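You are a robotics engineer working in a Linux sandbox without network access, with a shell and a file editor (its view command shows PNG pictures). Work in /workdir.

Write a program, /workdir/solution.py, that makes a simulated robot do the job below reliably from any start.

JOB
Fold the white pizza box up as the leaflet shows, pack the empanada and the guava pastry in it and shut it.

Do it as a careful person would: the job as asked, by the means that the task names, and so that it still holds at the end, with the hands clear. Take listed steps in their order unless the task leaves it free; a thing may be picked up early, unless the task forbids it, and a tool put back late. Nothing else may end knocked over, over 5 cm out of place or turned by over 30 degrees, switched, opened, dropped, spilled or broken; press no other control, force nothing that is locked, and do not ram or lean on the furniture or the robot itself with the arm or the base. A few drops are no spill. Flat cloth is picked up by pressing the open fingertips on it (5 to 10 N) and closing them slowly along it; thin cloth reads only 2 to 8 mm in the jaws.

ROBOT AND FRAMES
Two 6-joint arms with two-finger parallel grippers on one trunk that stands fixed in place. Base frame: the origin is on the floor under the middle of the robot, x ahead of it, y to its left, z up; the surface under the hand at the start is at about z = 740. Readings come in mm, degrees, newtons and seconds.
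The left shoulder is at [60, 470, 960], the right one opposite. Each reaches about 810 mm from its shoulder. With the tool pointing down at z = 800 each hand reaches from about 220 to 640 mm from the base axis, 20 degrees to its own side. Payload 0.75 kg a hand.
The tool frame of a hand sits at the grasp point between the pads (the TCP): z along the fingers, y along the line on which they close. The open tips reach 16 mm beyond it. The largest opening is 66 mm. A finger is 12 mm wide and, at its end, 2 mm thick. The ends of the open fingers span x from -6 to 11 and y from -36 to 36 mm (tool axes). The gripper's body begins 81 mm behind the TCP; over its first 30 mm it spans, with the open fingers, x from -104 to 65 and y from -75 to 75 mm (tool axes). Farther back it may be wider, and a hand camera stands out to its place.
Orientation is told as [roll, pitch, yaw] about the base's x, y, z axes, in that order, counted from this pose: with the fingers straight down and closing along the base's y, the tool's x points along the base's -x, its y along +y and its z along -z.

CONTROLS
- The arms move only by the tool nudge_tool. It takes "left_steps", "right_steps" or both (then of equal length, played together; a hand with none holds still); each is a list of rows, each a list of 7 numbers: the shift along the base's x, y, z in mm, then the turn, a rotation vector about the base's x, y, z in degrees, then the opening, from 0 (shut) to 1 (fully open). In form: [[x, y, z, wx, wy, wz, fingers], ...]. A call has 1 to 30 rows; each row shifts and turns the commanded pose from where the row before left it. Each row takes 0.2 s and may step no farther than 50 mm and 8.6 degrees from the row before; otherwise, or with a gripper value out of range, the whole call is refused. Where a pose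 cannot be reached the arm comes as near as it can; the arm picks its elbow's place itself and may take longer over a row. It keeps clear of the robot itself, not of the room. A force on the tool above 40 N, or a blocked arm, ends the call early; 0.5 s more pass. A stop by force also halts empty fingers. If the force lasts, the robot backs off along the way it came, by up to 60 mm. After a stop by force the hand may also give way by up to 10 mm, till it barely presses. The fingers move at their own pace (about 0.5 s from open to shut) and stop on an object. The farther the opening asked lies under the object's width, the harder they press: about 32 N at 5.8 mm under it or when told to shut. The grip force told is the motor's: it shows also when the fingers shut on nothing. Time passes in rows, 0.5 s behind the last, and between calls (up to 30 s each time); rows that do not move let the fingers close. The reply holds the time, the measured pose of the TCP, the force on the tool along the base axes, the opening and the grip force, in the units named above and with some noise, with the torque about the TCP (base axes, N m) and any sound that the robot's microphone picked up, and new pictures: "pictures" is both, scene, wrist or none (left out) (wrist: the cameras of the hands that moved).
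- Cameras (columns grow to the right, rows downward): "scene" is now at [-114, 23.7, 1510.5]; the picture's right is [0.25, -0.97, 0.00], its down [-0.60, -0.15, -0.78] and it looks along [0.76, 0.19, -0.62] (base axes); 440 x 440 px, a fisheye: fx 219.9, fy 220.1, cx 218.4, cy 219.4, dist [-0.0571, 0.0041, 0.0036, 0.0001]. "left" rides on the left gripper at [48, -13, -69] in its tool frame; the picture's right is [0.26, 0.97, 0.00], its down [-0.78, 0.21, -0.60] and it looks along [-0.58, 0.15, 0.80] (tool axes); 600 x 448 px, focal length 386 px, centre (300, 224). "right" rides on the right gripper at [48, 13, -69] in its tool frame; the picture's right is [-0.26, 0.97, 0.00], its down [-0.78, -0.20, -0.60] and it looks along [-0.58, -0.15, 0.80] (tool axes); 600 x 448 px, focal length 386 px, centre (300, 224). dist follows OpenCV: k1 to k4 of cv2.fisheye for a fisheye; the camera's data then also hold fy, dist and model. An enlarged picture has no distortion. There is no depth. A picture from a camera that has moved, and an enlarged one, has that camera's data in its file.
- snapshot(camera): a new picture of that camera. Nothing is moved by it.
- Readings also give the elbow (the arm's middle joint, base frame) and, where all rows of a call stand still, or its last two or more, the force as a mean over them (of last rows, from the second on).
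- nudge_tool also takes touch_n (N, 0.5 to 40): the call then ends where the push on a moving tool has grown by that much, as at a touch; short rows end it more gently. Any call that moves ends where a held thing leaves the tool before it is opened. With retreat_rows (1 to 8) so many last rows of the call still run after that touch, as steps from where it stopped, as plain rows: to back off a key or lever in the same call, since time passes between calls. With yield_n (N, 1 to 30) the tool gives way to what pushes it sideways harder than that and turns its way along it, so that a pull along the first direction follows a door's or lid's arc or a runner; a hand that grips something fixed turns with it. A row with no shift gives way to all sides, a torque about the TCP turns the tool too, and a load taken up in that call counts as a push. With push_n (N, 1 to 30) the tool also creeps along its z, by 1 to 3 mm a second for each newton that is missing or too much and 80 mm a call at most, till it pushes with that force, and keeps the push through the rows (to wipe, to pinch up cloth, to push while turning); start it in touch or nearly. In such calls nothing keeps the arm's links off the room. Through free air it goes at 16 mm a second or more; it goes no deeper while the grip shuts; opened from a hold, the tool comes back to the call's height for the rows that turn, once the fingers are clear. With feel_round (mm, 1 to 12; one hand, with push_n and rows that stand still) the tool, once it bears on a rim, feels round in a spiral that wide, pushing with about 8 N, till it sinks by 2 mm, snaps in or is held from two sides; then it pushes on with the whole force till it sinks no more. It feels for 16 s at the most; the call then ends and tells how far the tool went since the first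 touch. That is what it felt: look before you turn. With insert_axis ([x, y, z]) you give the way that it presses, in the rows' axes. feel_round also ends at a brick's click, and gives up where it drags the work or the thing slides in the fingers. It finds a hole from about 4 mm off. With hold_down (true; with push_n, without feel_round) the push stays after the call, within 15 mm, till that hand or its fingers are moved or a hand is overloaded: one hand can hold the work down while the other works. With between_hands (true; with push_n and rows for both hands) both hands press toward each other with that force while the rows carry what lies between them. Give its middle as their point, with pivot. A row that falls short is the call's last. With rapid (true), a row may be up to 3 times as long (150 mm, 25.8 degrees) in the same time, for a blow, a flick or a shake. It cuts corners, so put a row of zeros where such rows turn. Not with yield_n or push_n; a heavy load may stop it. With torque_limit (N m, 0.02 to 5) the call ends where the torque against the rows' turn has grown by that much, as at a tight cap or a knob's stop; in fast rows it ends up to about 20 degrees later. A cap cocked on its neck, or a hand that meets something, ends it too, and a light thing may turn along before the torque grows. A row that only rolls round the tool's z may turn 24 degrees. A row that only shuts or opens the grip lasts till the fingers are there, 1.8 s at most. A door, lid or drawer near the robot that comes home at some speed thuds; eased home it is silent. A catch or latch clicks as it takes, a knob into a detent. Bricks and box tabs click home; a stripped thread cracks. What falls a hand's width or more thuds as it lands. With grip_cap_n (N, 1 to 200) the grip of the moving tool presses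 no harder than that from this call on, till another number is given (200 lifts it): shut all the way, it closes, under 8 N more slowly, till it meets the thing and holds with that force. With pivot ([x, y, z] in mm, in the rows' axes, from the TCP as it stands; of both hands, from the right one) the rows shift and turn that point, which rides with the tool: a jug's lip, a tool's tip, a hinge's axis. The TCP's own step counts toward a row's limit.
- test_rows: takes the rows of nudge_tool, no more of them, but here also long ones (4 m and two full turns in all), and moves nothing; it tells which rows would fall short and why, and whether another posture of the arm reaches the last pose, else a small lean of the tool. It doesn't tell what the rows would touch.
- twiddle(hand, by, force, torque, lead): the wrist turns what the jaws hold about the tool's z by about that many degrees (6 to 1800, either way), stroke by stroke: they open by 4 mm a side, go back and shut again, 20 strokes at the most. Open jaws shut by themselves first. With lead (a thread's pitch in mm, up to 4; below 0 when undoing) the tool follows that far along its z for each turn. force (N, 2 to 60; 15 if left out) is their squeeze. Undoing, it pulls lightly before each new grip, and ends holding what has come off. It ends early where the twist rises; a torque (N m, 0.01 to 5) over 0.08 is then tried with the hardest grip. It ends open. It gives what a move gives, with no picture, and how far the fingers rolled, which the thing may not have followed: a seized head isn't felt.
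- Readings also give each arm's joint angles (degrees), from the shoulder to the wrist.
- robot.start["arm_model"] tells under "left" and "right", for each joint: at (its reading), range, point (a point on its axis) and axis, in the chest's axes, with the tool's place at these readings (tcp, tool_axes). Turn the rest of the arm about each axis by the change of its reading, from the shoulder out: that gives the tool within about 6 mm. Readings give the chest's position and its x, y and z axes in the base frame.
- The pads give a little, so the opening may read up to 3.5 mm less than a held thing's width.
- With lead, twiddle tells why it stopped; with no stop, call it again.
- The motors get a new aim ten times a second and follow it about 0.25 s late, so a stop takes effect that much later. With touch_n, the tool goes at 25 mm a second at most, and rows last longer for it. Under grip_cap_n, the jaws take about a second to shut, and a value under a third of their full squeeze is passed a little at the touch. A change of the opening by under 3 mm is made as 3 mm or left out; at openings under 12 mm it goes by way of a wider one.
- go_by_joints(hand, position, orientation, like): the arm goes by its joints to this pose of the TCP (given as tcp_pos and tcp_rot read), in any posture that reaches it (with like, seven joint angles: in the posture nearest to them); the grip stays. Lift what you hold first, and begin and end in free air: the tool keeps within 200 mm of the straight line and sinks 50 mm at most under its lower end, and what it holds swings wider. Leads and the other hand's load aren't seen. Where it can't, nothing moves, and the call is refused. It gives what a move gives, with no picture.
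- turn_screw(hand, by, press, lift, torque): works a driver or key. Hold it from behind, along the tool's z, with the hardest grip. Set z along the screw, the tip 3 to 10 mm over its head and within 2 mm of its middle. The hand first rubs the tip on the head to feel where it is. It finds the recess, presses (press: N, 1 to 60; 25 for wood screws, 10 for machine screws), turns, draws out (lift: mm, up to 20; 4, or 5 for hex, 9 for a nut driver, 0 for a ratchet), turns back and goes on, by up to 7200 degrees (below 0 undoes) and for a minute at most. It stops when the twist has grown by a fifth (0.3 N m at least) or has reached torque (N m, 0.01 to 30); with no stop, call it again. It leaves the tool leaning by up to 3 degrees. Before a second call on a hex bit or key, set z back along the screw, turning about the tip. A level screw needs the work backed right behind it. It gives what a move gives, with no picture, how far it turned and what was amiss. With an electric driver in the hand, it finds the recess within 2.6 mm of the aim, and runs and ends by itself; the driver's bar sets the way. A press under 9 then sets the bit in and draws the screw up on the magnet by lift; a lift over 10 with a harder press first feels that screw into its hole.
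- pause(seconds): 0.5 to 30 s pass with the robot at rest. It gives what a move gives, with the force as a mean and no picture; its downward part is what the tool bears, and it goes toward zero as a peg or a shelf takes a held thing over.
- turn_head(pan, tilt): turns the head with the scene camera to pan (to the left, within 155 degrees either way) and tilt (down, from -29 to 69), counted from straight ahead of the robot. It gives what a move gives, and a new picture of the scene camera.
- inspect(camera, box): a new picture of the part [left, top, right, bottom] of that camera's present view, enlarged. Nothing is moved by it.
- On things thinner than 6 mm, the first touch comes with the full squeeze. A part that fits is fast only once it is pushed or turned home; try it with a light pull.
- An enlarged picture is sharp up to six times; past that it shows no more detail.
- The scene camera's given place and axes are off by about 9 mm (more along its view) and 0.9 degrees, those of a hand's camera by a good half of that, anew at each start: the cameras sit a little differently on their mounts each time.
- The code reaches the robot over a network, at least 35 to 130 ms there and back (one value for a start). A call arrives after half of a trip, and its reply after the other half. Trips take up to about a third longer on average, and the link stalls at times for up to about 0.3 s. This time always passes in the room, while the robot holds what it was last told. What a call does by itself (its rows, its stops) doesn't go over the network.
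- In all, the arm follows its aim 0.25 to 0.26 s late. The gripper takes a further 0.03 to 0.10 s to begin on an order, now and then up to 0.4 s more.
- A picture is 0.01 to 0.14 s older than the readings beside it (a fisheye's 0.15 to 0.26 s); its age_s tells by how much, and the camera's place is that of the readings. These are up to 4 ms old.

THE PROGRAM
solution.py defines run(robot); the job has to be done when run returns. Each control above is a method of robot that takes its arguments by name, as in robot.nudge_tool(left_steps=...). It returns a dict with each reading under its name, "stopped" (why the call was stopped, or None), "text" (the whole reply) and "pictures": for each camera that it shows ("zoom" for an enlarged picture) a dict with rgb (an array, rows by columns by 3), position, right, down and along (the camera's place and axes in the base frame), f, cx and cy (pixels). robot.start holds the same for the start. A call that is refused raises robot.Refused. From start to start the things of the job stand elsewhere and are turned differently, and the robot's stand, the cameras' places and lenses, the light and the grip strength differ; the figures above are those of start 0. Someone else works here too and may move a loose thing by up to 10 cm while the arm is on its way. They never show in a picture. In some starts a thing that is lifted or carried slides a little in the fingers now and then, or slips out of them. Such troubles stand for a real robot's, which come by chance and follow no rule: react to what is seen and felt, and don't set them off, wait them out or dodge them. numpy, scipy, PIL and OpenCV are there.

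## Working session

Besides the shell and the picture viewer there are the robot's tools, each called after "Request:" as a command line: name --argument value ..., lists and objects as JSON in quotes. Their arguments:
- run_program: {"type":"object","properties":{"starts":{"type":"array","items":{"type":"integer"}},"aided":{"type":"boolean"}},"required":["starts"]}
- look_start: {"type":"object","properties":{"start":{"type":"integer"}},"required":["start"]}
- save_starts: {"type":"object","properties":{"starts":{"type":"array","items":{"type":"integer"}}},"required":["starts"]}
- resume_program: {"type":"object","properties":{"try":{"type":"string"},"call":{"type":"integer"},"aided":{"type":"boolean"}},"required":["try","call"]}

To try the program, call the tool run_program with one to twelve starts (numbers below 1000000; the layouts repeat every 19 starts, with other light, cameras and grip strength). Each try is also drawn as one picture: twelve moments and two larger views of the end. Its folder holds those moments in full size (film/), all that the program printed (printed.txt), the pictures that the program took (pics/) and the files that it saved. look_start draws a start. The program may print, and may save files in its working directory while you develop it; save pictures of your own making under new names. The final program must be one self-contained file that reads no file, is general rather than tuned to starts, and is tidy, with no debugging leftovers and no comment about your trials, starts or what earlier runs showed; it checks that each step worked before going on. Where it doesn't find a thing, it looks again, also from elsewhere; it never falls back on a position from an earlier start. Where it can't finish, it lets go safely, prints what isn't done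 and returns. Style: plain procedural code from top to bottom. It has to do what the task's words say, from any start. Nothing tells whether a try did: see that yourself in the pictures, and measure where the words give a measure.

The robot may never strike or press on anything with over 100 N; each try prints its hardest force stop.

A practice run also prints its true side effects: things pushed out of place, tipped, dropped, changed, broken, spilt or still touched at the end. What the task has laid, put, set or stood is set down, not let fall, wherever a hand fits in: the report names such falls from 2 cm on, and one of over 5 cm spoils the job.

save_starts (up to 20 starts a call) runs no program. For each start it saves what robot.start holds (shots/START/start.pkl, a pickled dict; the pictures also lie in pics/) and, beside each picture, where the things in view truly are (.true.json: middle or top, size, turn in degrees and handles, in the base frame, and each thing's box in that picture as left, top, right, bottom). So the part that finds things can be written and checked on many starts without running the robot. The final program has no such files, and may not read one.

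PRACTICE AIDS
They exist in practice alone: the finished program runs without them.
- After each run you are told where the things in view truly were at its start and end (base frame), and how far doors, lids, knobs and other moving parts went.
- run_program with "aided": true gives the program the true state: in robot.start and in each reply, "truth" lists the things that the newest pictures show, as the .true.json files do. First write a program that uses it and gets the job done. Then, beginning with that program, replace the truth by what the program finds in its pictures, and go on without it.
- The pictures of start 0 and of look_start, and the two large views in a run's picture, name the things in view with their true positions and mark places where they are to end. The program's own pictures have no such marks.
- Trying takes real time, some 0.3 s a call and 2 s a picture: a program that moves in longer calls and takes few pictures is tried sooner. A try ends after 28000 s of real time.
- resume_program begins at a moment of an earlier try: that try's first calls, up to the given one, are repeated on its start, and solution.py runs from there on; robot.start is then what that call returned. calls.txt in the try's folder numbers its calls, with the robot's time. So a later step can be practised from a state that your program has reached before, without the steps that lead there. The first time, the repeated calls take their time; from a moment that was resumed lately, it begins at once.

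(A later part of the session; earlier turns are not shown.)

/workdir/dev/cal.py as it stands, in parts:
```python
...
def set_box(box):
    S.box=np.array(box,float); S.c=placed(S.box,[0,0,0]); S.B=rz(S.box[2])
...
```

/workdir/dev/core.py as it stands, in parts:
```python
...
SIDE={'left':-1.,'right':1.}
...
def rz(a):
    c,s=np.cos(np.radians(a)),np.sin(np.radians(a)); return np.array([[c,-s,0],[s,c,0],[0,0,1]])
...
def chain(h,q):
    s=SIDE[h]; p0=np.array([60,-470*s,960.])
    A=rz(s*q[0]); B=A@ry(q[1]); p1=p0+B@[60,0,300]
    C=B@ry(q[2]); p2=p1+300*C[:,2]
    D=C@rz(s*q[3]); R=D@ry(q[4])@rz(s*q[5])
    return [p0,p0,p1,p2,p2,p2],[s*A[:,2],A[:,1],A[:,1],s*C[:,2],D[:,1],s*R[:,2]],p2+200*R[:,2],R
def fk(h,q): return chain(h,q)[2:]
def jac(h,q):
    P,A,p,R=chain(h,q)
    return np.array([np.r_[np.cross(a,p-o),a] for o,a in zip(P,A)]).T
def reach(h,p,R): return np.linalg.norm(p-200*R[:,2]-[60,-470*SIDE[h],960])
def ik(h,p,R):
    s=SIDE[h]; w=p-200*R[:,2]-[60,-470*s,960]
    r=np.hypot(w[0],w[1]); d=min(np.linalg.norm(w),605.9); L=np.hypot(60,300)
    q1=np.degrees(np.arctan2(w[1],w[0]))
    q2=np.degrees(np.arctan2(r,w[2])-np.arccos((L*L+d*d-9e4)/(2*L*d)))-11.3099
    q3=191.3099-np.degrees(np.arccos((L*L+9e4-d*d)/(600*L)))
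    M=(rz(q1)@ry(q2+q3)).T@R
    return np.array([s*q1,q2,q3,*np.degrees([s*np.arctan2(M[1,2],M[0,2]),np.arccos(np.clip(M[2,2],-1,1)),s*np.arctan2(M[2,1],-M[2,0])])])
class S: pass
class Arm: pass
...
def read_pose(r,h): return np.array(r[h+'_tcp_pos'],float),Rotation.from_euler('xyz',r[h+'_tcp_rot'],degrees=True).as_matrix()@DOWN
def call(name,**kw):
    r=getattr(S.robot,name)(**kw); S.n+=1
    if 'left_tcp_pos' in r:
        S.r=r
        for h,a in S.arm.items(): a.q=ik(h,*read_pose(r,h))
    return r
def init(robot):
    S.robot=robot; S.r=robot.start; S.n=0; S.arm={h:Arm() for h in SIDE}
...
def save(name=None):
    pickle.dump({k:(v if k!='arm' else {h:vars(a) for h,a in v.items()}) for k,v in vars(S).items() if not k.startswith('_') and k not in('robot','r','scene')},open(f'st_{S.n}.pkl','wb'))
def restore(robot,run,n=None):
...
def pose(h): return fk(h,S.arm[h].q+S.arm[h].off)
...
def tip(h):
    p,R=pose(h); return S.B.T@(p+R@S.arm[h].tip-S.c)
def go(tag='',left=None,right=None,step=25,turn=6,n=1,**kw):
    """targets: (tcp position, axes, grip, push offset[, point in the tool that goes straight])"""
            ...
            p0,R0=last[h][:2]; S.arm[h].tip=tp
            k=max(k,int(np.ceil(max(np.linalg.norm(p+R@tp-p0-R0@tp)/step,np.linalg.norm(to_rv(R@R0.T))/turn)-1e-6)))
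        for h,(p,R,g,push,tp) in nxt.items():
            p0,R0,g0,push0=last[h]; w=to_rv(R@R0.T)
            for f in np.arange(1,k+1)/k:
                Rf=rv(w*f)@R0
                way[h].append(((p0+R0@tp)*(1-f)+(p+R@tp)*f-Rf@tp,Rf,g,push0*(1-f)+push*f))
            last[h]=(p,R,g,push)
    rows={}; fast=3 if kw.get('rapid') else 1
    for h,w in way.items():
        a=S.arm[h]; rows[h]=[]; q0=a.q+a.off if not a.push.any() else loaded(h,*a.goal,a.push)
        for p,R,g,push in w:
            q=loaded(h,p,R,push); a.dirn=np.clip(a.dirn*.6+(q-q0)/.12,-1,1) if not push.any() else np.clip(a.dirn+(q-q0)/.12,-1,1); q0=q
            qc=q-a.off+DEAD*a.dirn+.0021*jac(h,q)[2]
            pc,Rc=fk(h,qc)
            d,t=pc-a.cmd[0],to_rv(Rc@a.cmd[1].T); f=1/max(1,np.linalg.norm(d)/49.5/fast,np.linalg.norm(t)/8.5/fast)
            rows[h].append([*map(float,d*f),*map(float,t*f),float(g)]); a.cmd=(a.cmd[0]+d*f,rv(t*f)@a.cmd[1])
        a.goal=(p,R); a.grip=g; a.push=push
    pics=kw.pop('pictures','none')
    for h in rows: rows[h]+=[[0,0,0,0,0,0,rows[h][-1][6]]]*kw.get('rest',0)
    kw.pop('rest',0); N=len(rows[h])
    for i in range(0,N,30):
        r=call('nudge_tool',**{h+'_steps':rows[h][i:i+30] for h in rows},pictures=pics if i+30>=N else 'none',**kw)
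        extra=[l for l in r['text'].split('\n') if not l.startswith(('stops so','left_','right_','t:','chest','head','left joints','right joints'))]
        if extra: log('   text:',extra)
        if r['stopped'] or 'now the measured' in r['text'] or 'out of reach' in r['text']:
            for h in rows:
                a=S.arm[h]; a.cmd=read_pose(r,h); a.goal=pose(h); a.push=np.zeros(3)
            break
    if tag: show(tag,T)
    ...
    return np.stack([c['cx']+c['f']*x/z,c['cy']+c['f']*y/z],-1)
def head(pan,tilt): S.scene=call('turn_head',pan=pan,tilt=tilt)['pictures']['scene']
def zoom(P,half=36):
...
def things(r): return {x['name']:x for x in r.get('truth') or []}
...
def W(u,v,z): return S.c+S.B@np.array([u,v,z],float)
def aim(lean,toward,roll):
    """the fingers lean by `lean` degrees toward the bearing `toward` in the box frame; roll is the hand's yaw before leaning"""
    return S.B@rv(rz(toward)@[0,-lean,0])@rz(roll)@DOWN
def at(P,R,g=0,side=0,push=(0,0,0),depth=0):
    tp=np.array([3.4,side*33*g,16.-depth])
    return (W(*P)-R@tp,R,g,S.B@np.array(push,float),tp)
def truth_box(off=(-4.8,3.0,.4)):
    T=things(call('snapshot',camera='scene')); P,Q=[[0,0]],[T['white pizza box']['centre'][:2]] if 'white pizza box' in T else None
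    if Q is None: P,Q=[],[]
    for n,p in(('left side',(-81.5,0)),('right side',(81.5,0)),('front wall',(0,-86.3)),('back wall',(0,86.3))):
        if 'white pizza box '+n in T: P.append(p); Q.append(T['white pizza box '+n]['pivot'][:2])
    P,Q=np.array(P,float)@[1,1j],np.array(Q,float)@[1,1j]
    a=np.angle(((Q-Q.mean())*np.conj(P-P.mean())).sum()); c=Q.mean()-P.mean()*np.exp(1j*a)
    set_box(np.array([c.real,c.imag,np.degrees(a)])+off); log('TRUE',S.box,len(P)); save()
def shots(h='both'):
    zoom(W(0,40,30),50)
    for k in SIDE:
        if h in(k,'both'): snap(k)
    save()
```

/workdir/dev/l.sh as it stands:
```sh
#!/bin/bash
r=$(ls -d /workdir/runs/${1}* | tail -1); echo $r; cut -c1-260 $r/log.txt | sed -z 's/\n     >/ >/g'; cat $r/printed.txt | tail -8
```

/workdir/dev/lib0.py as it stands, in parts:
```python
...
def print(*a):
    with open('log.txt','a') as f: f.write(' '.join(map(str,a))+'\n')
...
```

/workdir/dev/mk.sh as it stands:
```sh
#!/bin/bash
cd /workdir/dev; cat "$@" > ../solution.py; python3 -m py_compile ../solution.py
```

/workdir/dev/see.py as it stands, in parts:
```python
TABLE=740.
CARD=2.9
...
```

View /workdir/pics/m.png

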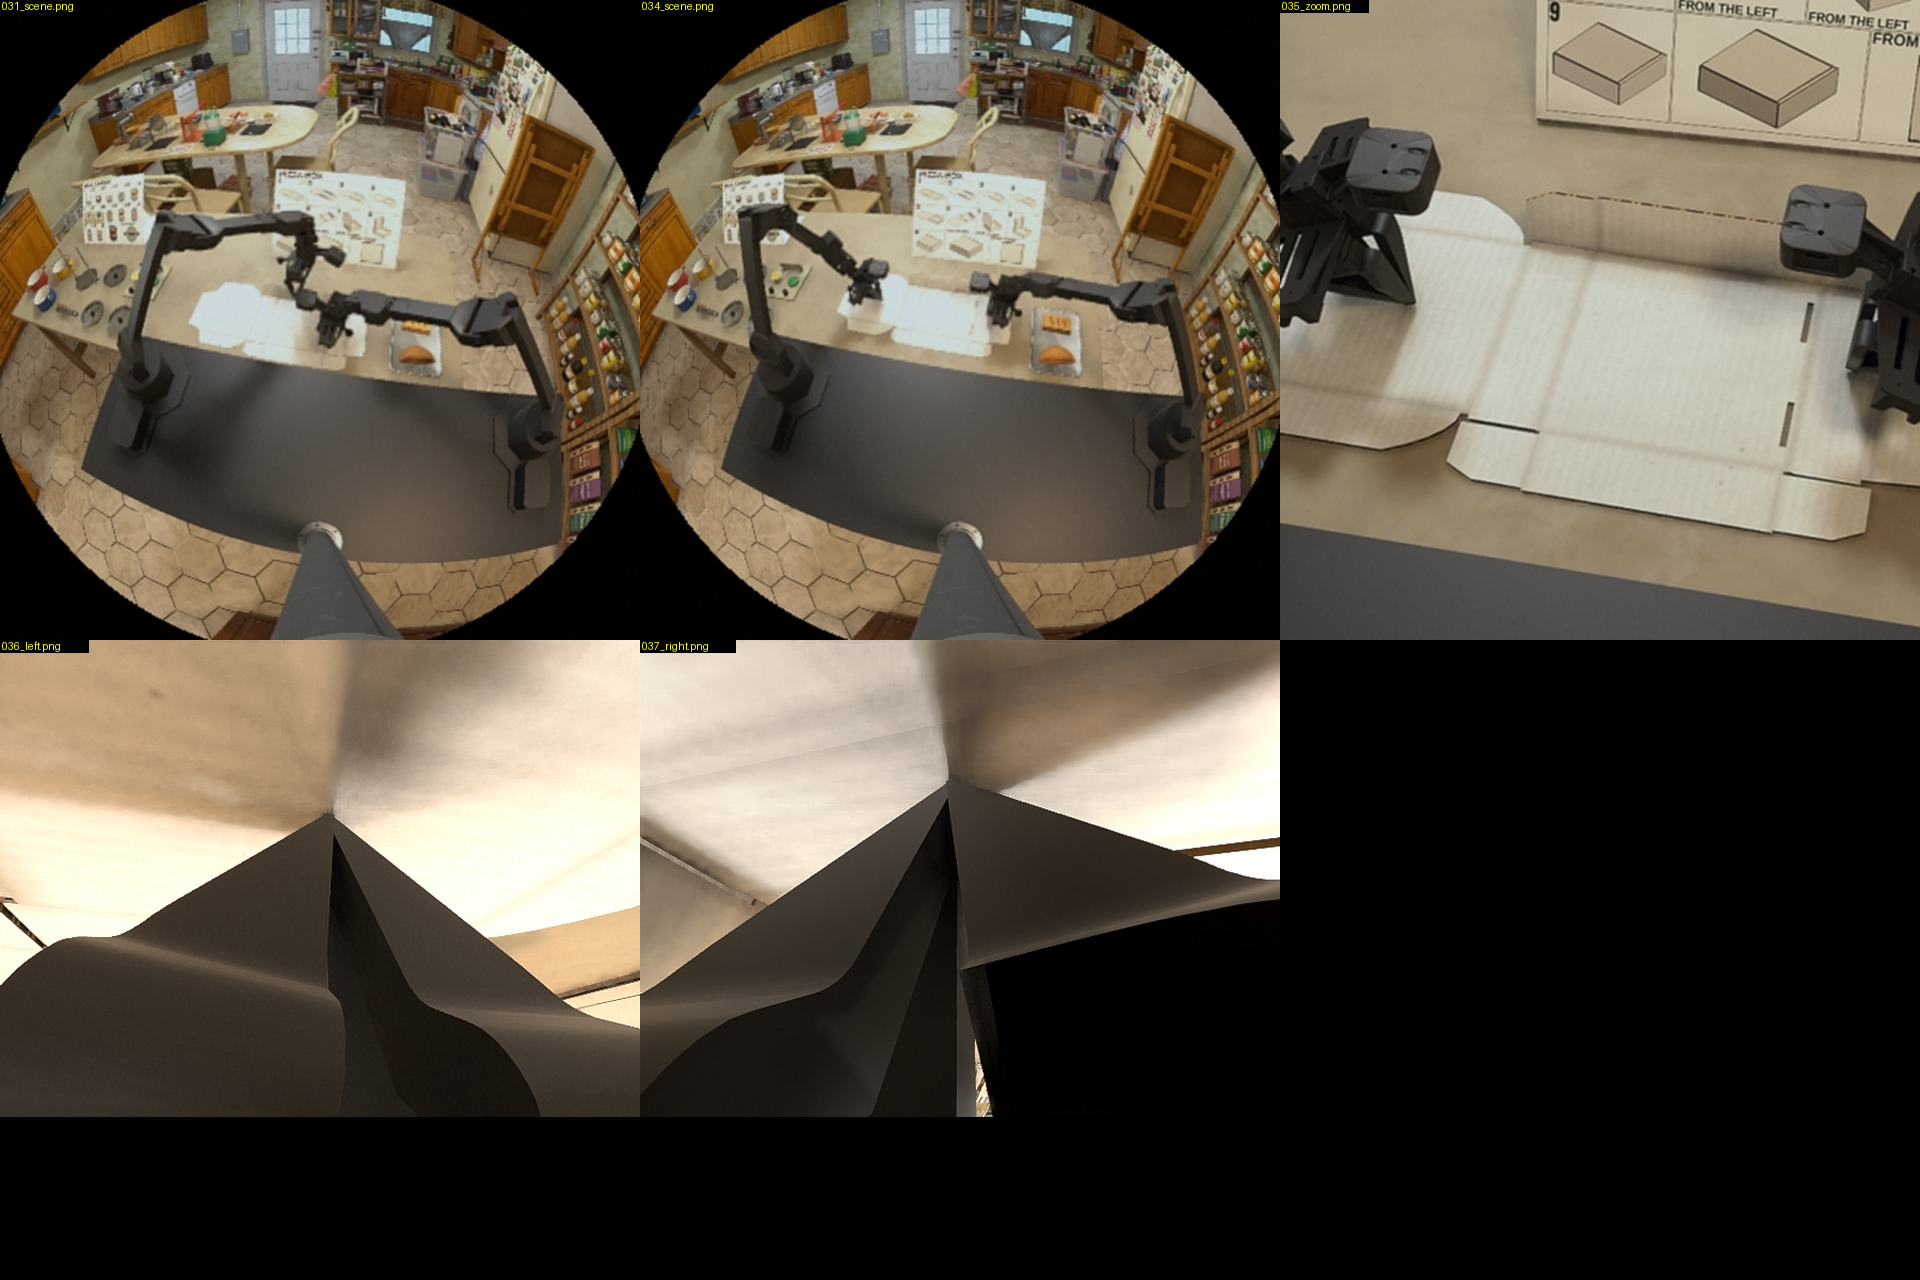

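```bash
cd /workdir/dev; python3 - <<'E'
s=open('core.py').read()
s=s.replace("""            for h in rows:
                a=S.arm[h]; a.cmd=read_pose(r,h); a.goal=pose(h); a.push=np.zeros(3)
""","""            for h in rows:
                a=S.arm[h]; a.cmd=fk(h,a.q+.0021*jac(h,a.q)[2]); a.goal=pose(h); a.push=np.zeros(3); a.lost=True
""")
s=s.replace("    rows={}; fast=","    if DRY: DRY(tag,way)\n    rows={}; fast=")
s=s.replace("class S: pass","DRY=None\nclass S: pass")
s=s.replace("    save()\n    return r","    save()\n    if r['stopped'] and not kw.get('touch_n'): raise Exception('stopped')\n    return r")
open('core.py','w').write(s)
E
cat > dry.py <<'E'
"""usage: dry.py [stand_x] ; runs solution.py's dry(robot) with a fake robot and reports reach, joints and clearances"""
import sys,numpy as np,importlib.util,os
from scipy.spatial import cKDTree
os.chdir('/tmp')
spec=importlib.util.spec_from_file_location('sol','/workdir/solution.py'); M=importlib.util.module_from_spec(spec); spec.loader.exec_module(M)
S=M.S; STAND=float(sys.argv[1]) if len(sys.argv)>1 else 515
def box(x,y,z,s=9):
    g=[np.linspace(a,b,max(2,int((b-a)/s)+1)) for a,b in(x,y,z)]
    P=np.stack(np.meshgrid(*g),-1).reshape(-1,3)
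    return P[((P==P.min(0))|(P==P.max(0))).any(1)]
def hand(h,g):
    s=M.SIDE[h]; w=33*g; F=[]
    for k in(-1,1):
        for z,x0,x1,t in((16,-1.5,8.3,2),(5,-5,10,6.5),(-6,-9,13,11),(-20,-14,15,17),(-40,-20,18,26),(-60,-25,20,35),(-80,-28,20,42)):
            F+=[(x,k*(w+y),z) for x in(x0,(x0+x1)/2,x1) for y in(0,t/2,t)]
    return np.vstack([F,box((-35,25),(-52,52),(-111,-81)),box((-104,-58),(-21,21),(-125,-88)),box((-60,-30),(-12,12),(-135,-110)),box((36,65),(13*s-12,13*s+12),(-100,-62)),box((-30,30),(-30,30),(-215,-111),14)])
def cloud(h,p,R,g):
    q=M.ik(h,p,R); P=M.chain(h,q)[0]
    ring=np.vstack([np.eye(3),-np.eye(3)])*28
    arm=(np.linspace(P[2],P[3],12)[:,None]+ring).reshape(-1,3)
    return np.vstack([hand(h,g)@R.T+p,arm]),q
T=[0]
def check(tag,way):
    n=len(next(iter(way.values()))); rep={h:dict(reach=0,plate=999,stand=999,low=999,q=[]) for h in way}; gap=999
    for i in range(n):
        C={}
        for h,a in S.arm.items():
            p,R,g=way[h][i][:3] if h in way else (*a.goal,a.grip)
            C[h],q=cloud(h,p,R,g)
            if h in way:
                r=rep[h]; P=C[h]; r['reach']=max(r['reach'],M.reach(h,p,R)); r['q'].append(q)
                r['plate']=min(r['plate'],np.hypot(np.maximum(P[:,0]-184,0),np.maximum(P[:,2]-833,0)).min())
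                k=P[:,2]<1015; r['stand']=min(r['stand'],(STAND+.3*(P[k,2]-740)-P[k,0]).min() if k.any() else 999)
                r['low']=min(r['low'],P[126:,2].min()-740)
        gap=min(gap,cKDTree(C['left']).query(C['right'])[0].min())
    out=f'{T[0]:5.1f} {tag:7s} n{n:<3d} gap{gap:4.0f}{"!" if gap<15 else " "}'
    for h,r in rep.items():
        q=np.array(r['q']); bad=(abs(np.diff(q,axis=0)).max() if n>1 else 0)>25 or abs(q[:,5]).max()>170 or abs(q[:,3]).max()>170 or q[:,4].max()>125 or q[:,4].min()<12
        out+=f" | {h[0]} r{r['reach']:.0f}{'!' if r['reach']>592 else ''} pl{r['plate']:.0f}{'!' if r['plate']<6 else ''} st{r['stand']:.0f}{'!' if r['stand']<6 else ''} lo{r['low']:.0f} q{np.round(q[-1]).astype(int)}{'!' if bad else ''}"
    if '!' in out or len(sys.argv)>2: print(out)
M.DRY=check; M.log=lambda *a:None; M.save=lambda *a:None; M.show=lambda *a:None; M.angles=lambda r:None
def call(name,**kw):
    S.n+=1
    if name=='nudge_tool': T[0]+=.6+.2*len(kw.get('left_steps') or kw['right_steps'])
    for h,a in S.arm.items(): a.q=M.ik(h,*a.goal)-a.off
    return dict(stopped=None,text='')
M.call=call; M.truth_box=lambda *a,**k:None; M.shots=lambda *a:None
M.run(type('R',(),{'start':{}})); print('time',T[0])
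E
cat > fold.py <<'E'
def stick(h,lean=None): return aim(lean or 21+6*SIDE[h],68*SIDE[h],0)
def raised(h,z):
    a=S.arm[h]; p,R=a.goal; low=min((p+R@[3.4,k*33*a.grip,16])[2] for k in(-1,1))
    return (p+[0,0,max(0,TABLE+z-low)],R,a.grip,np.zeros(3),a.tip)
def hold(h,u,v,force=22,over=70,lean=None):
    R=stick(h,lean); return [raised(h,over),at((u,v,over),R),at((u,v,12),R),at((u,v,CARD),R,push=(0,0,-force))]
def drag(target,grips):
    start=S.box.copy(); move=np.array(target)-start
    go('grab',step=35,turn=8,**{h:hold(h,*p,14) for h,p in grips.items()})
    first={h:W(*tip(h)) for h in grips}; way={h:[] for h in grips}
    for f in np.linspace(0,1,2+int(abs(move[2])/12))[1:]:
        set_box(start+f*move)
        for h,p in grips.items():
            d=S.B.T@(W(*p,0)-first[h])*[1,1,0]; way[h].append(at((*p,CARD),stick(h),push=d/max(np.linalg.norm(d),8)*6+[0,0,-15]))
    go('drag',step=12,**way)
def blade(bearing,roll,along):
    d=rz(bearing)[:,0]
    def place(r,z,out=0,up=0,lean=12):
        R=aim(lean,bearing+180,roll)
        return at(rz(bearing)@[r,along,z],R,1,np.sign(R[:,1]@S.B@d),d*out+[0,0,up])
    return place,d
def scoop(h,place,d,edge):
    go('land',step=10,**{h:[place(edge+9,4),place(edge+9,.5,0,-3)]})
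    go('push',n=3,**{h:place(edge,.5,-8,-2)})
    edge,z0=tip(h)@d,tip(h)[2]
    for z in (6,9,12,14):
        go('tap',n=2,**{h:place(edge,z,-9)})
        if tip(h)[2]>z0+1.6: break
    go('out',n=2,**{h:[place(edge+5,tip(h)[2]+1),place(edge+5,z0,0,-6)]})
    go('push',n=3,**{h:place(edge-1,z0,-9,-4)})
    return tip(h)@d
def fold_side(s):
    place,d=blade(90-90*s,90,35*s)
    go('pre',left=[raised('left',75),place(138,75),place(138,20)],right=hold('right',0,-55),step=35,turn=8)
    hinge=scoop('left',place,d,129)-47.5
    def arc(a,r=47.5,f=0,g=0):
        t=np.radians(a); return place(hinge+r*np.cos(t),.5+r*np.sin(t),-f*np.cos(t)-g*np.sin(t),g*np.cos(t))
    go('lift',left=[arc(a,47.5,7,3) for a in(15,30,45)],step=4.5)
    go('over',left=[arc(60,40)]+[arc(a,38) for a in(80,100,120,140,155)],step=9,rest=12)
    go('off',left=[arc(120,42),arc(90,55),arc(90,75)],step=25)
def fold_ears(h):
    e=-SIDE[h]; R=stick(h)
    for s in(1,-1):
        def arc(a,z=45,r=35):
            t=np.radians(a); return at((s*(90-r*np.sin(t)),e*(83.5+r*np.cos(t)),z),R,depth=25)
        go('ear',step=35,turn=8,**{h:[raised(h,70),arc(-40,92,42),arc(-40,45,42)]})
        go('ear',step=14,rest=8,**{h:[arc(a) for a in(-10,20,50,75,95,115)]})
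        go('off',step=25,**{h:[arc(80),arc(55),arc(50,92)]})
E
cat > e6.py <<'E'
def run(robot):
    restore(robot,'/workdir/runs/010_start9/state_a.pkl')
    drag([335,150,0],{'left':(0,200),'right':(0,-120)})
    truth_box()
    fold_side(1)
    truth_box()
    drag([398,150,0],{'left':(0,200),'right':(0,-120)})
    truth_box(); shots('')
    fold_side(-1)
    truth_box()
    drag([350,150,0],{'left':(0,200),'right':(0,-120)})
    truth_box(); shots('')
    go('hold',left=hold('left',0,50),right=raised('right',70),step=35)
    fold_ears('right')
    go('hold',right=hold('right',0,-40),left=raised('left',70),step=35)
    fold_ears('left')
    truth_box(); shots('')
E
./mk.sh core.py see.py cal.py fold.py e6.py; python3 dry.py 515 v
```

```text
  0.0 grab    n17  gap  57  | l r366 pl17 st38 lo73 q[ 11  26 122  29  30 -26] | r r490 pl63 st138 lo62 q[62 44 87 -8 22 82]
  4.0 drag    n6   gap 285  | l r332 pl80 st51 lo73 q[ 15  18 139  41  18 -24] | r r478 pl64 st123 lo62 q[59 44 88 10 22 51]
  5.8 pre     n18  gap  69  | l r516 pl82 st13 lo97 q[ 33  44  76   7  69 120] | r r534 pl71 st123 lo62 q[63 53 68  4 32 60]
 10.0 land    n3   gap  70  | l r510 pl205 st7 lo78 q[ 33  47  77   7  67 120]
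 11.2 push    n3   gap  67  | l r508 pl196 st10 lo78 q[ 34  45  79   7  66 120]
 12.4 tap     n2   gap  66  | l r503 pl196 st16 lo81 q[ 34  45  79   7  66 121]
 13.4 out     n4   gap  67  | l r507 pl199 st11 lo78 q[ 34  46  78   7  66 120]
 14.8 push    n3   gap  66  | l r505 pl195 st13 lo78 q[ 34  45  79   7  66 120]
 16.0 lift    n9   gap  59  | l r502 pl186 st18 lo83 q[ 35  40  83   7  68 122]
 18.4 over    n12  gap  28  | l r486 pl116 st48 lo95 q[ 40  33  99   9  57 125]
 23.8 off     n4   gap  34  | l r469 pl133 st81 lo115 q[ 37  31  90   8  69 124]
 25.2 grab    n17  gap  52  | l r469 pl80 st87 lo73 q[ 15  18 139  41  18 -24] | r r534 pl71 st123 lo62 q[59 44 88 10 22 51]
 29.2 drag    n6   gap 286  | l r328 pl90 st53 lo73 q[ 12  24 126  30  25 -15] | r r510 pl81 st60 lo62 q[53 49 77 14 29 43]
 31.0 pre     n18  gap  48  | l r346 pl19 st60 lo97 q[ 56  20 123 -20  31 163] | r r565 pl133 st60 lo62 q[57 60 54  8 40 53]
 35.2 land    n3   gap  46  | l r338 pl15 st193 lo84 q[ 56  24 123 -22  28 165]
 36.4 push    n3   gap  42  | l r343 pl18 st184 lo84 q[ 55  24 122 -21  28 163]
 37.6 tap     n2   gap  43  | l r343 pl24 st185 lo87 q[ 55  23 122 -21  29 163]
 38.6 out     n4   gap  44  | l r342 pl19 st188 lo84 q[ 56  24 123 -21  28 164]
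 40.0 push    n3   gap  42  | l r344 pl21 st183 lo84 q[ 55  24 122 -21  28 163]
 41.2 lift    n9   gap  41  | l r354 pl25 st179 lo88 q[ 53  20 120 -17  34 157]
 43.6 over    n12  gap  22  | l r397 pl53 st106 lo100 q[ 45  28 109 -15  35 147]
 49.0 off     n4   gap  25  | l r389 pl87 st125 lo120 q[ 49  17 114 -14  42 148]
 50.4 grab    n17  gap  21  | l r380 pl97 st53 lo73 q[ 12  24 126  30  25 -15] | r r565 pl133 st60 lo62 q[53 49 77 14 29 43]
 54.4 drag    n4   gap 286  | l r316 pl95 st65 lo73 q[ 14  19 136  38  20 -21] | r r503 pl86 st72 lo62 q[58 45 85 12 23 48]
 55.8 hold    n10  gap 136  | l r354 pl95 st101 lo73 q[ 39  26 121  21  21  20] | r r485 pl91 st118 lo96 q[58 37 85  9 31 51]
 58.4 ear     n7   gap 133  | r r569 pl99 st-8! lo82 q[48 59 52 13 44 41]
 60.4 ear     n10  gap  76  | r r569 pl147 st3! lo82 q[56 59 52  8 43 51]
 64.6 off     n4   gap  96  | r r550 pl147 st48 lo82 q[53 48 64 10 42 47]
 66.0 ear     n9   gap 120  | r r543 pl0! st60 lo82 q[71 37 96 -4 20 75]
 68.4 ear     n10  gap  81  | r r513 pl0! st164 lo82 q[67 47 76  1 30 66]
 72.6 off     n4   gap 101  | r r495 pl32 st165 lo82 q[65 36 87  2 30 64]
 74.0 hold    n8   gap  56  | l r354 pl98 st111 lo106 q[ 39  16 120  14  32  28] | r r554 pl49 st108 lo62 q[62 57 60  4 36 59]
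 76.2 ear     n7   gap  74  | l r426 pl108 st-13! lo90 q[ 22  32 103  19  36   8]
 78.2 ear     n10  gap  71  | l r413 pl154 st-3! lo90 q[ 32  28 111  18  30  17]
 82.4 off     n4   gap  92  | l r382 pl154 st42 lo90 q[ 26  20 113  17  37  14]
 83.8 ear     n9   gap 122  | l r382 pl0! st55 lo90 q[ 45   9 148  33  11  13]!
 86.2 ear     n10  gap  72  | l r299 pl0! st159 lo90 q[ 43  17 132  21  18  25]!
 90.4 off     n4   gap  92  | l r287 pl38 st159 lo90 q[ 38   5 137  17  26  24]
time 91.80000000000004
```

```bash
cd /workdir/dev; python3 - <<'E'
s=open('fold.py').read()
s=s.replace("def stick(h,lean=None): return aim(lean or 21+6*SIDE[h],68*SIDE[h],0)","""def tilted(u,v,roll=0): return aim(np.hypot(u,v),np.degrees(np.arctan2(v,u)),roll)
def stick(h,v): return tilted(10,25) if h=='right' else tilted(3,-16 if v<100 else 0)""")
s=s.replace("def hold(h,u,v,force=22,over=70,lean=None):\n    R=stick(h,lean)","def hold(h,u,v,force=22,over=70):\n    R=stick(h,v)")
s=s.replace("stick(h),push=d","stick(h,p[1]),push=d")
s=s.replace("""e=-SIDE[h]; R=stick(h)
    for s in(1,-1):
""","""e=-SIDE[h]
    for s in(1,-1):
        R=tilted(20 if s>0 else -6,22 if h=='right' else -8)
""")
open('fold.py','w').write(s)
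E
./mk.sh core.py see.py cal.py fold.py e6.py; python3 dry.py 515
```

```text
time 91.80000000000004
```

Request:
resume_program --try "010_start9" --call 8 --aided true

```text
start 9: the program crashed; ended at 47 s after 14 calls; force stops 1, the hardest at 43 N; side effects: takeout front is still touched; takeout lid is still touched; picture: runs/024_start9/film.png
truly, at the start (base frame, mm): white pizza box middle [366.0, 150.0, 741.0], turned -13.0 degrees; empanada middle [306.0, -184.0, 755.0], turned -84.0 degrees; white pizza box inside top [367.0, 152.0, 743.0], turned -13.0 degrees; guava pastry middle [406.0, -183.0, 755.0], turned -94.0 degrees; small baking sheet middle [356.0, -184.0, 744.0], turned -90.0 degrees; white pizza box inner wall middle [330.0, -11.0, 741.0], turned to 0.0 degrees (shut 90.0, open 0.0); white pizza box wall top middle [336.0, 16.0, 741.0], turned to -0.0 degrees (shut 90.0, open 0.0); white pizza box front wall middle [342.0, 42.0, 741.0], turned to -0.0 degrees (shut 90.0, open 0.0); white pizza box right front ear middle [444.0, 17.0, 741.0], turned to -0.0 degrees (shut 90.0, open 0.0); white pizza box left side middle [263.0, 174.0, 741.0], turned to 0.0 degrees (shut 90.0, open 0.0); white pizza box left front ear middle [239.0, 64.0, 741.0], turned to -0.0 degrees (shut 90.0, open 0.0); white pizza box back wall middle [391.0, 258.0, 741.0], turned to -0.0 degrees (shut 90.0, open 0.0); white pizza box right side middle [469.0, 127.0, 741.0], turned to 0.0 degrees (shut 90.0, open 0.0); white pizza box left back ear middle [288.0, 281.0, 741.0], turned to 0.0 degrees (shut 90.0, open 0.0); white pizza box right back ear middle [494.0, 235.0, 741.0], turned to 0.0 degrees (shut 90.0, open 0.0); white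 pizza box lid middle [414.0, 361.0, 741.0], turned to 0.0 degrees (shut 90.0, open 0.0)
truly, at the end (base frame, mm): white pizza box middle [348.0, 146.0, 742.0], turned -5.0 degrees; empanada middle [306.0, -184.0, 755.0], turned -84.0 degrees; white pizza box inside top [348.0, 148.0, 743.0], turned -5.0 degrees; guava pastry middle [406.0, -183.0, 755.0], turned -94.0 degrees; white pizza box wall top middle [337.0, 8.0, 742.0], turned to 1.0 degrees (shut 90.0, open 0.0); white pizza box lid middle [365.0, 362.0, 741.0], turned to 0.1 degrees (shut 90.0, open 0.0); white pizza box front wall middle [339.0, 36.0, 741.0], turned to -0.0 degrees (shut 90.0, open 0.0); white pizza box inner wall middle [335.0, -19.0, 742.0], turned to -0.0 degrees (shut 90.0, open 0.0); white pizza box right front ear middle [427.0, 27.0, 765.0], turned to -0.8 degrees (shut 90.0, open 0.0); white pizza box right lid wing middle [460.0, 357.0, 742.0], turned to 0.3 degrees (shut 90.0, open 0.0); white pizza box back wall middle [356.0, 257.0, 742.0], turned to -0.1 degrees (shut 90.0, open 0.0); white pizza box left lid wing middle [270.0, 372.0, 742.0], turned to 0.3 degrees (shut 90.0, open 0.0); white pizza box left front ear middle [234.0, 42.0, 742.0], turned to 0.0 degrees (shut 90.0, open 0.0); white pizza box lid flap middle [373.0, 462.0, 742.0], turned to 0.6 degrees (shut 90.0, open 0.0); white pizza box right back ear middle [444.0, 249.0, 765.0], turned to -0.8 degrees (shut 90.0, open 0.0); white pizza box left back ear middle [251.0, 264.0, 742.0], turned to 0.1 degrees (shut 90.0, open 0.0)
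truly, parts that move: white pizza box inner wall turns from 90 (shut) to 0 (open) degrees: 0 at the start, 0 to 0 on the way, -0 at the end; white pizza box wall top turns from 90 (shut) to 0 (open) degrees: -0 at the start, -0 to 1 on the way, 1 at the end; white pizza box front wall turns from 90 (shut) to 0 (open) degrees: -0 at the start, -0.1 to 0.7 on the way, -0 at the end; white pizza box right front ear turns from 90 (shut) to 0 (open) degrees: -0 at the start, -4.8 to -0 on the way, -0.8 at the end; white pizza box left side turns from 90 (shut) to 0 (open) degrees: 0 at the start, 0 to 0.1 on the way, 0.1 at the end; white pizza box left front ear turns from 90 (shut) to 0 (open) degrees: -0 at the start, -0 to -0 on the way, 0 at the end; white pizza box back wall turns from 90 (shut) to 0 (open) degrees: -0 at the start, -0.1 to -0 on the way, -0.1 at the end; white pizza box right side turns from 90 (shut) to 0 (open) degrees: 0 at the start, 0 to 137 on the way, 75.3 at the end
Traceback (most recent call last):
  File "solution.py", line 375, in run
    drag([398,150,0],{'left':(0,200),'right':(0,-120)})
    ~~~~^^^^^^^^^^^^^^^^^^^^^^^^^^^^^^^^^^^^^^^^^^^^^^^
  File "solution.py", line 328, in drag
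    go('grab',step=35,turn=8,**{h:hold(h,*p,14) for h,p in grips.items()})
    ~~^^^^^^^^^^^^^^^^^^^^^^^^^^^^^^^^^^^^^^^^^^^^^^^^^^^^^^^^^^^^^^^^^^^^
  File "solution.py", line 121, in go
    if r['stopped'] and not kw.get('touch_n'): raise Exception('stopped')
                                               ^^^^^^^^^^^^^^^^^^^^^^^^^^
Exception: stopped
```

```bash
cd /workdir; dev/l.sh
```

```text
/workdir/runs/024_start9
9 grab l at -3.6,201.5,2.9 err -3.6,1.5,0.0 F -3,0,33 w0 r358 
9 grab r at -0.6,-123.1,1.8 err -0.6,-3.1,-1.1 F -1,-7,23 w0 r479  > box (366, 151, 741, -13.0, 0) WT=0.8
10 drag l at 2.0,200.6,3.8 err 2.0,0.6,0.9 F 13,-2,10 w0 r294 
10 drag r at -2.1,-120.4,1.7 err -2.1,-0.4,-1.2 F -2,5,11 w0 r475  > box (355, 149, 742, -8.0, 0) WT=0.9 FLAP=0.6
TRUE [349.9 152.   -7.2] 3
12 pre l at 137.8,34.5,18.5 err -0.2,-0.5,-1.5 F 3,-2,2 w66 r537 
12 pre r at -0.7,-58.3,2.0 err -0.7,-3.3,-0.9 F -2,-5,24 w0 r535  > box (354, 146, 741, -7.0, 0) FW=0.7 WT=0.9
13 land l at 137.6,35.9,0.3 err -0.4,0.9,-0.2 F -1,2,12 w66 r536  > box (354, 146, 741, -7.0, 0) FW=0.7 WT=0.9
14 push l at 129.4,34.8,0.7 err 0.4,-0.2,0.2 F 18,-4,4 w66 r528  > box (354, 147, 741, -7.0, 0) FW=0.7 WT=0.9
15 tap l at 128.2,35.9,2.8 err -1.2,0.9,-3.2 F 1,5,-5 w66 r529  > box (354, 147, 741, -7.0, 0) RS=2.5 FW=0.7 WT=0.9
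16 out l at 134.4,35.6,0.4 err 0.0,0.6,-0.2 F -4,0,14 w65 r533  > box (354, 147, 741, -7.0, 0) RS=1.1 FW=0.7 WT=0.9
17 push l at 128.8,34.5,0.8 err 0.4,-0.5,0.1 F 18,-4,6 w66 r527  > box (354, 147, 741, -7.0, 0) RS=1.1 FW=0.7 WT=0.9
18 lift l at 114.7,40.8,26.0 err -0.2,5.8,-8.1 F 19,-2,-8 w66 r516  > box (349, 149, 741, -5.0, 0) RS=32.9 FW=0.7 WT=0.9
19 over l at 53.1,35.2,21.2 err 6.2,0.2,4.7 F 6,-1,11 w66 r458  > box (349, 149, 741, -4.0, 0) RS=137.0 RBE=-4.8 RFE=-4.8 WT=0.8
20 off l at 81.2,35.4,70.8 err -0.1,0.4,-4.7 F -0,0,-5 w66 r491  > box (349, 149, 741, -4.0, 0) RS=75.3 RBE=-0.8 RFE=-0.8 WT=0.8
TRUE [343.8 152.4  -4. ] 5
   text: ['stopped in row 16 (left hand): the force on the tool passed its limit at 43 N (the readings are from after the stop); the commanded pose is now the measured one']
22 grab l at -4.0,201.9,3.8 err 0.0,0.0,0.0 F 2,0,3 w0 r311 STOP
22 grab r at -0.7,-123.4,2.0 err 0.0,0.0,0.0 F -2,-5,5 w0 r475 STOP > box (348, 146, 742, -5.0, 0) RBE=-0.8 RFE=-0.8 WT=1.0 FLAP=0.6
    ~~~~^^^^^^^^^^^^^^^^^^^^^^^^^^^^^^^^^^^^^^^^^^^^^^^
  File "solution.py", line 328, in drag
    go('grab',step=35,turn=8,**{h:hold(h,*p,14) for h,p in grips.items()})
    ~~^^^^^^^^^^^^^^^^^^^^^^^^^^^^^^^^^^^^^^^^^^^^^^^^^^^^^^^^^^^^^^^^^^^^
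  File "solution.py", line 121, in go
    if r['stopped'] and not kw.get('touch_n'): raise Exception('stopped')
                                               ^^^^^^^^^^^^^^^^^^^^^^^^^^
Exception: stopped
```

```bash
cd /workdir/dev; cat > fold.py <<'E'
def tilted(u,v,roll=0): return aim(np.hypot(u,v),np.degrees(np.arctan2(v,u)),roll)
def stick(h): return tilted(10,25) if h=='right' else tilted(3,-16)
def raised(h,z):
    a=S.arm[h]; p,R=a.goal; low=min((p+R@[3.4,k*33*a.grip,16])[2] for k in(-1,1))
    return (p+[0,0,max(0,TABLE+z-low)],R,a.grip,np.zeros(3),a.tip)
def hold(h,u,v,force,over=70):
    R=stick(h); return [raised(h,over),at((u,v,over),R),at((u,v,22),R),at((u,v,7),R),at((u,v,CARD),R,push=(0,0,-force))]
def blade(bearing,roll,along):
    d=rz(bearing)[:,0]
    def place(r,z,out=0,up=0,lean=12,g=1,side=1):
        R=aim(lean,bearing+180,roll)
        return at(rz(bearing)@[r,along,z],R,g,side*np.sign(R[:,1]@S.B@d),d*out+[0,0,up])
    return place,d
def scoop(h,place,d,edge,f=9):
    go('land',step=10,**{h:[place(edge+9,4),place(edge+9,.5,0,-3)]})
    go('push',n=3,**{h:place(edge,.5,1-f,-2)})
    edge,z0=tip(h)@d,tip(h)[2]
    for z in (6,9,12,14):
        go('tap',n=2,**{h:place(edge,z,-f)})
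        if tip(h)[2]>z0+1.6: break
    go('out',n=2,**{h:[place(edge+5,tip(h)[2]+1),place(edge+5,z0,0,-6)]})
    go('push',n=3,**{h:place(edge-1,z0,-f,-4)})
    return tip(h)@d
def curve(place,hinge):
    def arc(a,r,f=0,g=0,**kw):
        t=np.radians(a); return place(hinge+r*np.cos(t),.5+r*np.sin(t),-f*np.cos(t)-g*np.sin(t),g*np.cos(t),**kw)
    return arc
def fold_side(s):
    place,d=blade(90-90*s,90,35*s)
    go('pre',left=[raised('left',75),place(138,75),place(138,20)],right=hold('right',0,-55,22),step=35,turn=8)
    arc=curve(place,scoop('left',place,d,129)-47.5)
    go('lift',left=[arc(a,47.5,7,3) for a in(15,30,45)],step=4.5)
    go('over',left=[arc(60,40)]+[arc(a,38) for a in(80,100,120,140,155)],step=9,rest=12)
    return place,arc
def carry(place,arc,target):
    go('off',left=[arc(110,38),arc(70,40),arc(35,43)],right=raised('right',70),step=25)
    truth_box()
    go('pinch',left=[place(85.7,21,side=0),place(85.7,21,side=0,g=0)],rest=3)
    start=S.box.copy(); move=np.array(target)-start; way=[place(85.7,22,side=0,g=0)]
    for f in np.linspace(0,1,2+int(abs(move[2])/12))[1:]:
        set_box(start+f*move); way.append(place(85.7,22,side=0,g=0))
    go('carry',left=way+[place(85.7,21,side=0,g=0)],step=15,turn=4)
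    go('let',left=[place(85.7,21,side=0,g=.6)]*2+[place(92,70,side=0,g=.6)])
def fold_ears(h):
    e=-SIDE[h]
    for s in(1,-1):
        R=tilted(20 if s>0 else -6,22 if h=='right' else -8)
        def arc(a,z=45,r=35):
            t=np.radians(a); return at((s*(90-r*np.sin(t)),e*(83.5+r*np.cos(t)),z),R,depth=25)
        go('ear',step=35,turn=8,**{h:[raised(h,70),arc(-40,92,42),arc(-40,45,42)]})
        go('ear',step=14,rest=8,**{h:[arc(a) for a in(-10,20,50,75,95,115)]})
        go('off',step=25,**{h:[arc(80),arc(55),arc(50,92)]})
def raise_front():
    place,d=blade(-90,0,0)
    go('pre',right=[raised('right',75),place(195,75),place(195,20)],left=hold('left',0,50,14),step=35,turn=8)
    arc=curve(place,scoop('right',place,d,186,5)-78)
    go('lift',right=[arc(8,78,4,2),arc(18,78,3,2,lean=18),arc(30,76,2,1,lean=28)],step=5)
    go('slide',right=[place(155,45,lean=40),place(130,42,lean=40)],step=10)
    go('up',right=[place(105,38,lean=40),place(87,35,lean=40)],step=10,rest=8)
    go('off',right=[place(125,40,lean=40),place(150,70,lean=40),place(200,70,lean=40)],step=25)
def jaws(outer,inner):
    dv,dz=np.subtract(inner,outer); R=aim(np.degrees(np.arctan2(dz,dv)),90,0)
    return at((0,*outer),R,np.hypot(dv,dz)/66,-1)
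def roll_front():
    go('roll',right=[jaws((-185,48),(-153,74)),jaws((-147,50),(-115,76)),jaws((-120,53),(-88,79))],step=15)
    go('roll',right=[jaws((-96,46),(-63,72))],step=8)
    go('roll',right=[jaws((-89,40),(-54,62)),jaws((-88,34),(-51,52))],n=2,pictures='wrist')
    go('roll',right=[jaws((-88,27),(-53,38)),jaws((-88,22),(-59,27))],n=2)
    go('roll',right=[jaws((-88,20),(-68,22))],n=2,pictures='wrist')
    R=aim(2,90,0)
    go('shut',right=at((0,-83,20),R,0),n=2,rest=5,pictures='wrist')
    go('open',right=[at((0,-83,20),R,.5)]*3+[at((0,-83,75),R,.5)])
E
cat > e6.py <<'E'
def run(robot):
    restore(robot,'024',19)
    place,d=blade(0,90,35)
    carry(place,curve(place,81.3),[398,150,0])
    truth_box(); shots('')
    carry(*fold_side(-1),[345,115,0])
    truth_box(); shots('')
    go('hold',left=hold('left',0,50,12),right=raised('right',70),step=35,turn=8)
    fold_ears('right')
    go('hold',right=hold('right',0,-40,14),left=raised('left',70),step=35)
    fold_ears('left')
    truth_box(); shots('')
    raise_front(); shots('')
    roll_front()
    truth_box(); shots('')
E
./mk.sh core.py see.py cal.py fold.py e6.py; python3 dry.py 515
```

```text
  3.6 carry   n6   gap  81  | l r547 pl225 st-8! lo92 q[ 31  52  62   6  76 119]
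  5.4 let     n4   gap 110  | l r556 pl260 st-18! lo92 q[ 31  49  58   6  83 119]
  6.8 pre     n11  gap  20  | l r557 pl19 st-7! lo103 q[ 56  20 123 -20  31 163] | r r565 pl90 st59 lo63 q[57 60 54  8 40 52]
 27.0 carry   n7   gap  36  | l r352 pl13 st207 lo98 q[ 64  23 120 -20  33 170]!
 29.0 let     n4   gap  53  | l r355 pl6! st242 lo98 q[ 65  15 120 -17  41 167]!
time 97.20000000000002
```

```bash
cd /workdir/dev; python3 - <<'E'
s=open('fold.py').read()
a=s.index("    go('pinch'"); b=s.index("def fold_ears")
s=s[:a]+"""    def grip(z,g): return place(81.5+.05*z,z,lean=3,g=g,side=0)
    go('pinch',left=[grip(21,.8),grip(21,0)],rest=3)
    start=S.box.copy(); move=np.array(target)-start; way=[grip(22,0)]
    for f in np.linspace(0,1,2+int(abs(move[2])/12))[1:]:
        set_box(start+f*move); way.append(grip(22,0))
    go('carry',left=way+[grip(21,0)],step=15,turn=4)
    go('let',left=[grip(21,.6)]*2+[grip(70,.6)])
"""+s[b:]
open('fold.py','w').write(s)
E
./mk.sh core.py see.py cal.py fold.py e6.py; python3 dry.py 515
```

```text
  5.6 let     n4   gap  92  | l r522 pl241 st2! lo98 q[ 33  41  72   2  69 122]
time 97.60000000000002
```

Request:
resume_program --try "024_start9" --call 19 --aided true

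```text
start 9: the program crashed; ended at 48 s after 6 calls; force stops 0; side effects: none; picture: runs/025_start9/film.png
truly, at the start (base frame, mm): white pizza box middle [366.0, 150.0, 741.0], turned -13.0 degrees; empanada middle [306.0, -184.0, 755.0], turned -84.0 degrees; white pizza box inside top [367.0, 152.0, 743.0], turned -13.0 degrees; guava pastry middle [406.0, -183.0, 755.0], turned -94.0 degrees; small baking sheet middle [356.0, -184.0, 744.0], turned -90.0 degrees; white pizza box inner wall middle [330.0, -11.0, 741.0], turned to 0.0 degrees (shut 90.0, open 0.0); white pizza box wall top middle [336.0, 16.0, 741.0], turned to -0.0 degrees (shut 90.0, open 0.0); white pizza box front wall middle [342.0, 42.0, 741.0], turned to -0.0 degrees (shut 90.0, open 0.0); white pizza box right front ear middle [444.0, 17.0, 741.0], turned to -0.0 degrees (shut 90.0, open 0.0); white pizza box left side middle [263.0, 174.0, 741.0], turned to 0.0 degrees (shut 90.0, open 0.0); white pizza box left front ear middle [239.0, 64.0, 741.0], turned to -0.0 degrees (shut 90.0, open 0.0); white pizza box back wall middle [391.0, 258.0, 741.0], turned to -0.0 degrees (shut 90.0, open 0.0); white pizza box right side middle [469.0, 127.0, 741.0], turned to 0.0 degrees (shut 90.0, open 0.0); white pizza box left back ear middle [288.0, 281.0, 741.0], turned to 0.0 degrees (shut 90.0, open 0.0); white pizza box right back ear middle [494.0, 235.0, 741.0], turned to 0.0 degrees (shut 90.0, open 0.0); white pizza box lid middle [414.0, 361.0, 741.0], turned to 0.0 degrees (shut 90.0, open 0.0)
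truly, at the end (base frame, mm): white pizza box middle [404.0, 148.0, 742.0], turned 0.0 degrees; empanada middle [306.0, -184.0, 755.0], turned -84.0 degrees; white pizza box inside top [404.0, 150.0, 743.0], turned 0.0 degrees; guava pastry middle [406.0, -183.0, 755.0], turned -94.0 degrees; white pizza box right side middle [492.0, 148.0, 765.0], turned to 75.5 degrees (shut 90.0, open 0.0); white pizza box right back ear middle [493.0, 258.0, 765.0], turned to -0.8 degrees (shut 90.0, open 0.0); white pizza box left front ear middle [298.0, 36.0, 742.0], turned to 0.0 degrees (shut 90.0, open 0.0); white pizza box front wall middle [403.0, 37.0, 742.0], turned to 0.0 degrees (shut 90.0, open 0.0); white pizza box left side middle [298.0, 149.0, 742.0], turned to 0.1 degrees (shut 90.0, open 0.0); white pizza box wall top middle [403.0, 10.0, 742.0], turned to 0.8 degrees (shut 90.0, open 0.0); white pizza box back wall middle [405.0, 259.0, 742.0], turned to -0.1 degrees (shut 90.0, open 0.0); white pizza box inner wall middle [403.0, -17.0, 742.0], turned to -0.0 degrees (shut 90.0, open 0.0); white pizza box right front ear middle [491.0, 35.0, 765.0], turned to -0.8 degrees (shut 90.0, open 0.0); white pizza box right lid wing middle [501.0, 367.0, 742.0], turned to 0.2 degrees (shut 90.0, open 0.0); white pizza box left back ear middle [299.0, 259.0, 742.0], turned to 0.3 degrees (shut 90.0, open 0.0); white pizza box lid middle [405.0, 364.0, 741.0], turned to 0.1 degrees (shut 90.0, open 0.0)
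truly, parts that move: white pizza box inner wall turns from 90 (shut) to 0 (open) degrees: 0 at the start, 0 to 0 on the way, -0 at the end; white pizza box wall top turns from 90 (shut) to 0 (open) degrees: -0 at the start, -0 to 0.9 on the way, 0.8 at the end; white pizza box front wall turns from 90 (shut) to 0 (open) degrees: -0 at the start, -0.1 to 0.7 on the way, 0 at the end; white pizza box right front ear turns from 90 (shut) to 0 (open) degrees: -0 at the start, -4.8 to -0 on the way, -0.8 at the end; white pizza box left side turns from 90 (shut) to 0 (open) degrees: 0 at the start, 0 to 0.1 on the way, 0.1 at the end; white pizza box left front ear turns from 90 (shut) to 0 (open) degrees: -0 at the start, -0 to -0 on the way, 0 at the end; white pizza box back wall turns from 90 (shut) to 0 (open) degrees: -0 at the start, -0.1 to -0 on the way, -0.1 at the end; white pizza box right side turns from 90 (shut) to 0 (open) degrees: 0 at the start, 0 to 137 on the way, 75.5 at the end
Traceback (most recent call last):
  File "solution.py", line 396, in run
    truth_box(); shots('')
                 ~~~~~^^^^
  File "solution.py", line 161, in shots
    zoom(W(0,40,30),50)
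    ~~~~^^^^^^^^^^^^^^^
  File "solution.py", line 134, in zoom
    u,v=project(S.scene,P)
                ^^^^^^^
AttributeError: type object 'S' has no attribute 'scene'
```

```bash
cd /workdir; dev/l.sh
```

```text
/workdir/runs/025_start9
20 off l at 117.3,35.7,24.7 err 0.8,0.7,-0.5 F -12,5,2 w66 r518 
20 off r at -0.9,-54.9,66.7 err -0.9,0.1,-3.3 F 1,3,-2 w0 r539  > box (336, 149, 741, -4.0, 0) RS=75.5 RBE=-0.8 RFE=-0.8 WT=0.8
TRUE [330.8 151.6  -3.3] 5
22 pinch l at 81.9,35.3,15.9 err -0.7,0.3,-5.1 F 10,-8,-0 w2 r467  > box (335, 149, 741, -4.0, 0) RS=85.3 RBE=-0.8 RFE=-0.8 WT=0.8
23 carry l at 82.9,35.0,18.9 err 0.4,0.0,-2.1 F -12,6,2 w2 r516  > box (404, 148, 743, 0.0, 1) RS=85.6 RBE=-0.8 RFE=-0.8 WT=0.8
24 let l at 85.7,35.5,65.3 err 0.7,0.5,-4.7 F -1,1,-5 w40 r522  > box (404, 148, 742, 0.0, 0) RS=75.5 RBE=-0.8 RFE=-0.8 WT=0.8
TRUE [399.6 151.4   0.1] 5
                 ~~~~~^^^^
  File "solution.py", line 161, in shots
    zoom(W(0,40,30),50)
    ~~~~^^^^^^^^^^^^^^^
  File "solution.py", line 134, in zoom
    u,v=project(S.scene,P)
                ^^^^^^^
AttributeError: type object 'S' has no attribute 'scene'
```

```bash
cd /workdir/dev; python3 - <<'E'
s=open('core.py').read()
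s=s.replace("    T=things(call('snapshot',camera='scene')); P,Q","    r=call('snapshot',camera='scene'); S.scene=dict(r['pictures']['scene'],rgb=None); T=things(r); P,Q")
s=s.replace("k not in('robot','r','scene')","k not in('robot','r')")
s=s.replace("def head(pan,tilt): S.scene=call('turn_head',pan=pan,tilt=tilt)['pictures']['scene']","def head(pan,tilt): S.scene=dict(call('turn_head',pan=pan,tilt=tilt)['pictures']['scene'],rgb=None)")
open('core.py','w').write(s)
s=open('fold.py').read()
s=s.replace("""arc(35,43)],right=raised('right',70),step=25)
    truth_box()""","""arc(35,43)],step=25)
    truth_box()""")
s=s.replace("go('pinch',left=[grip(21,.8),grip(21,0)],rest=3)","go('pinch',left=[grip(21,.8),grip(21,0)],right=raised('right',70),rest=2)")
open('fold.py','w').write(s)
s=open('e6.py').read()
s=s.replace("""    restore(robot,'024',19)
    place,d=blade(0,90,35)
    carry(place,curve(place,81.3),[398,150,0])
""","""    restore(robot,'025',24)
""")
open('e6.py','w').write(s)
E
./mk.sh core.py see.py cal.py fold.py e6.py; python3 dry.py 515
```

```text
time 90.40000000000002
```

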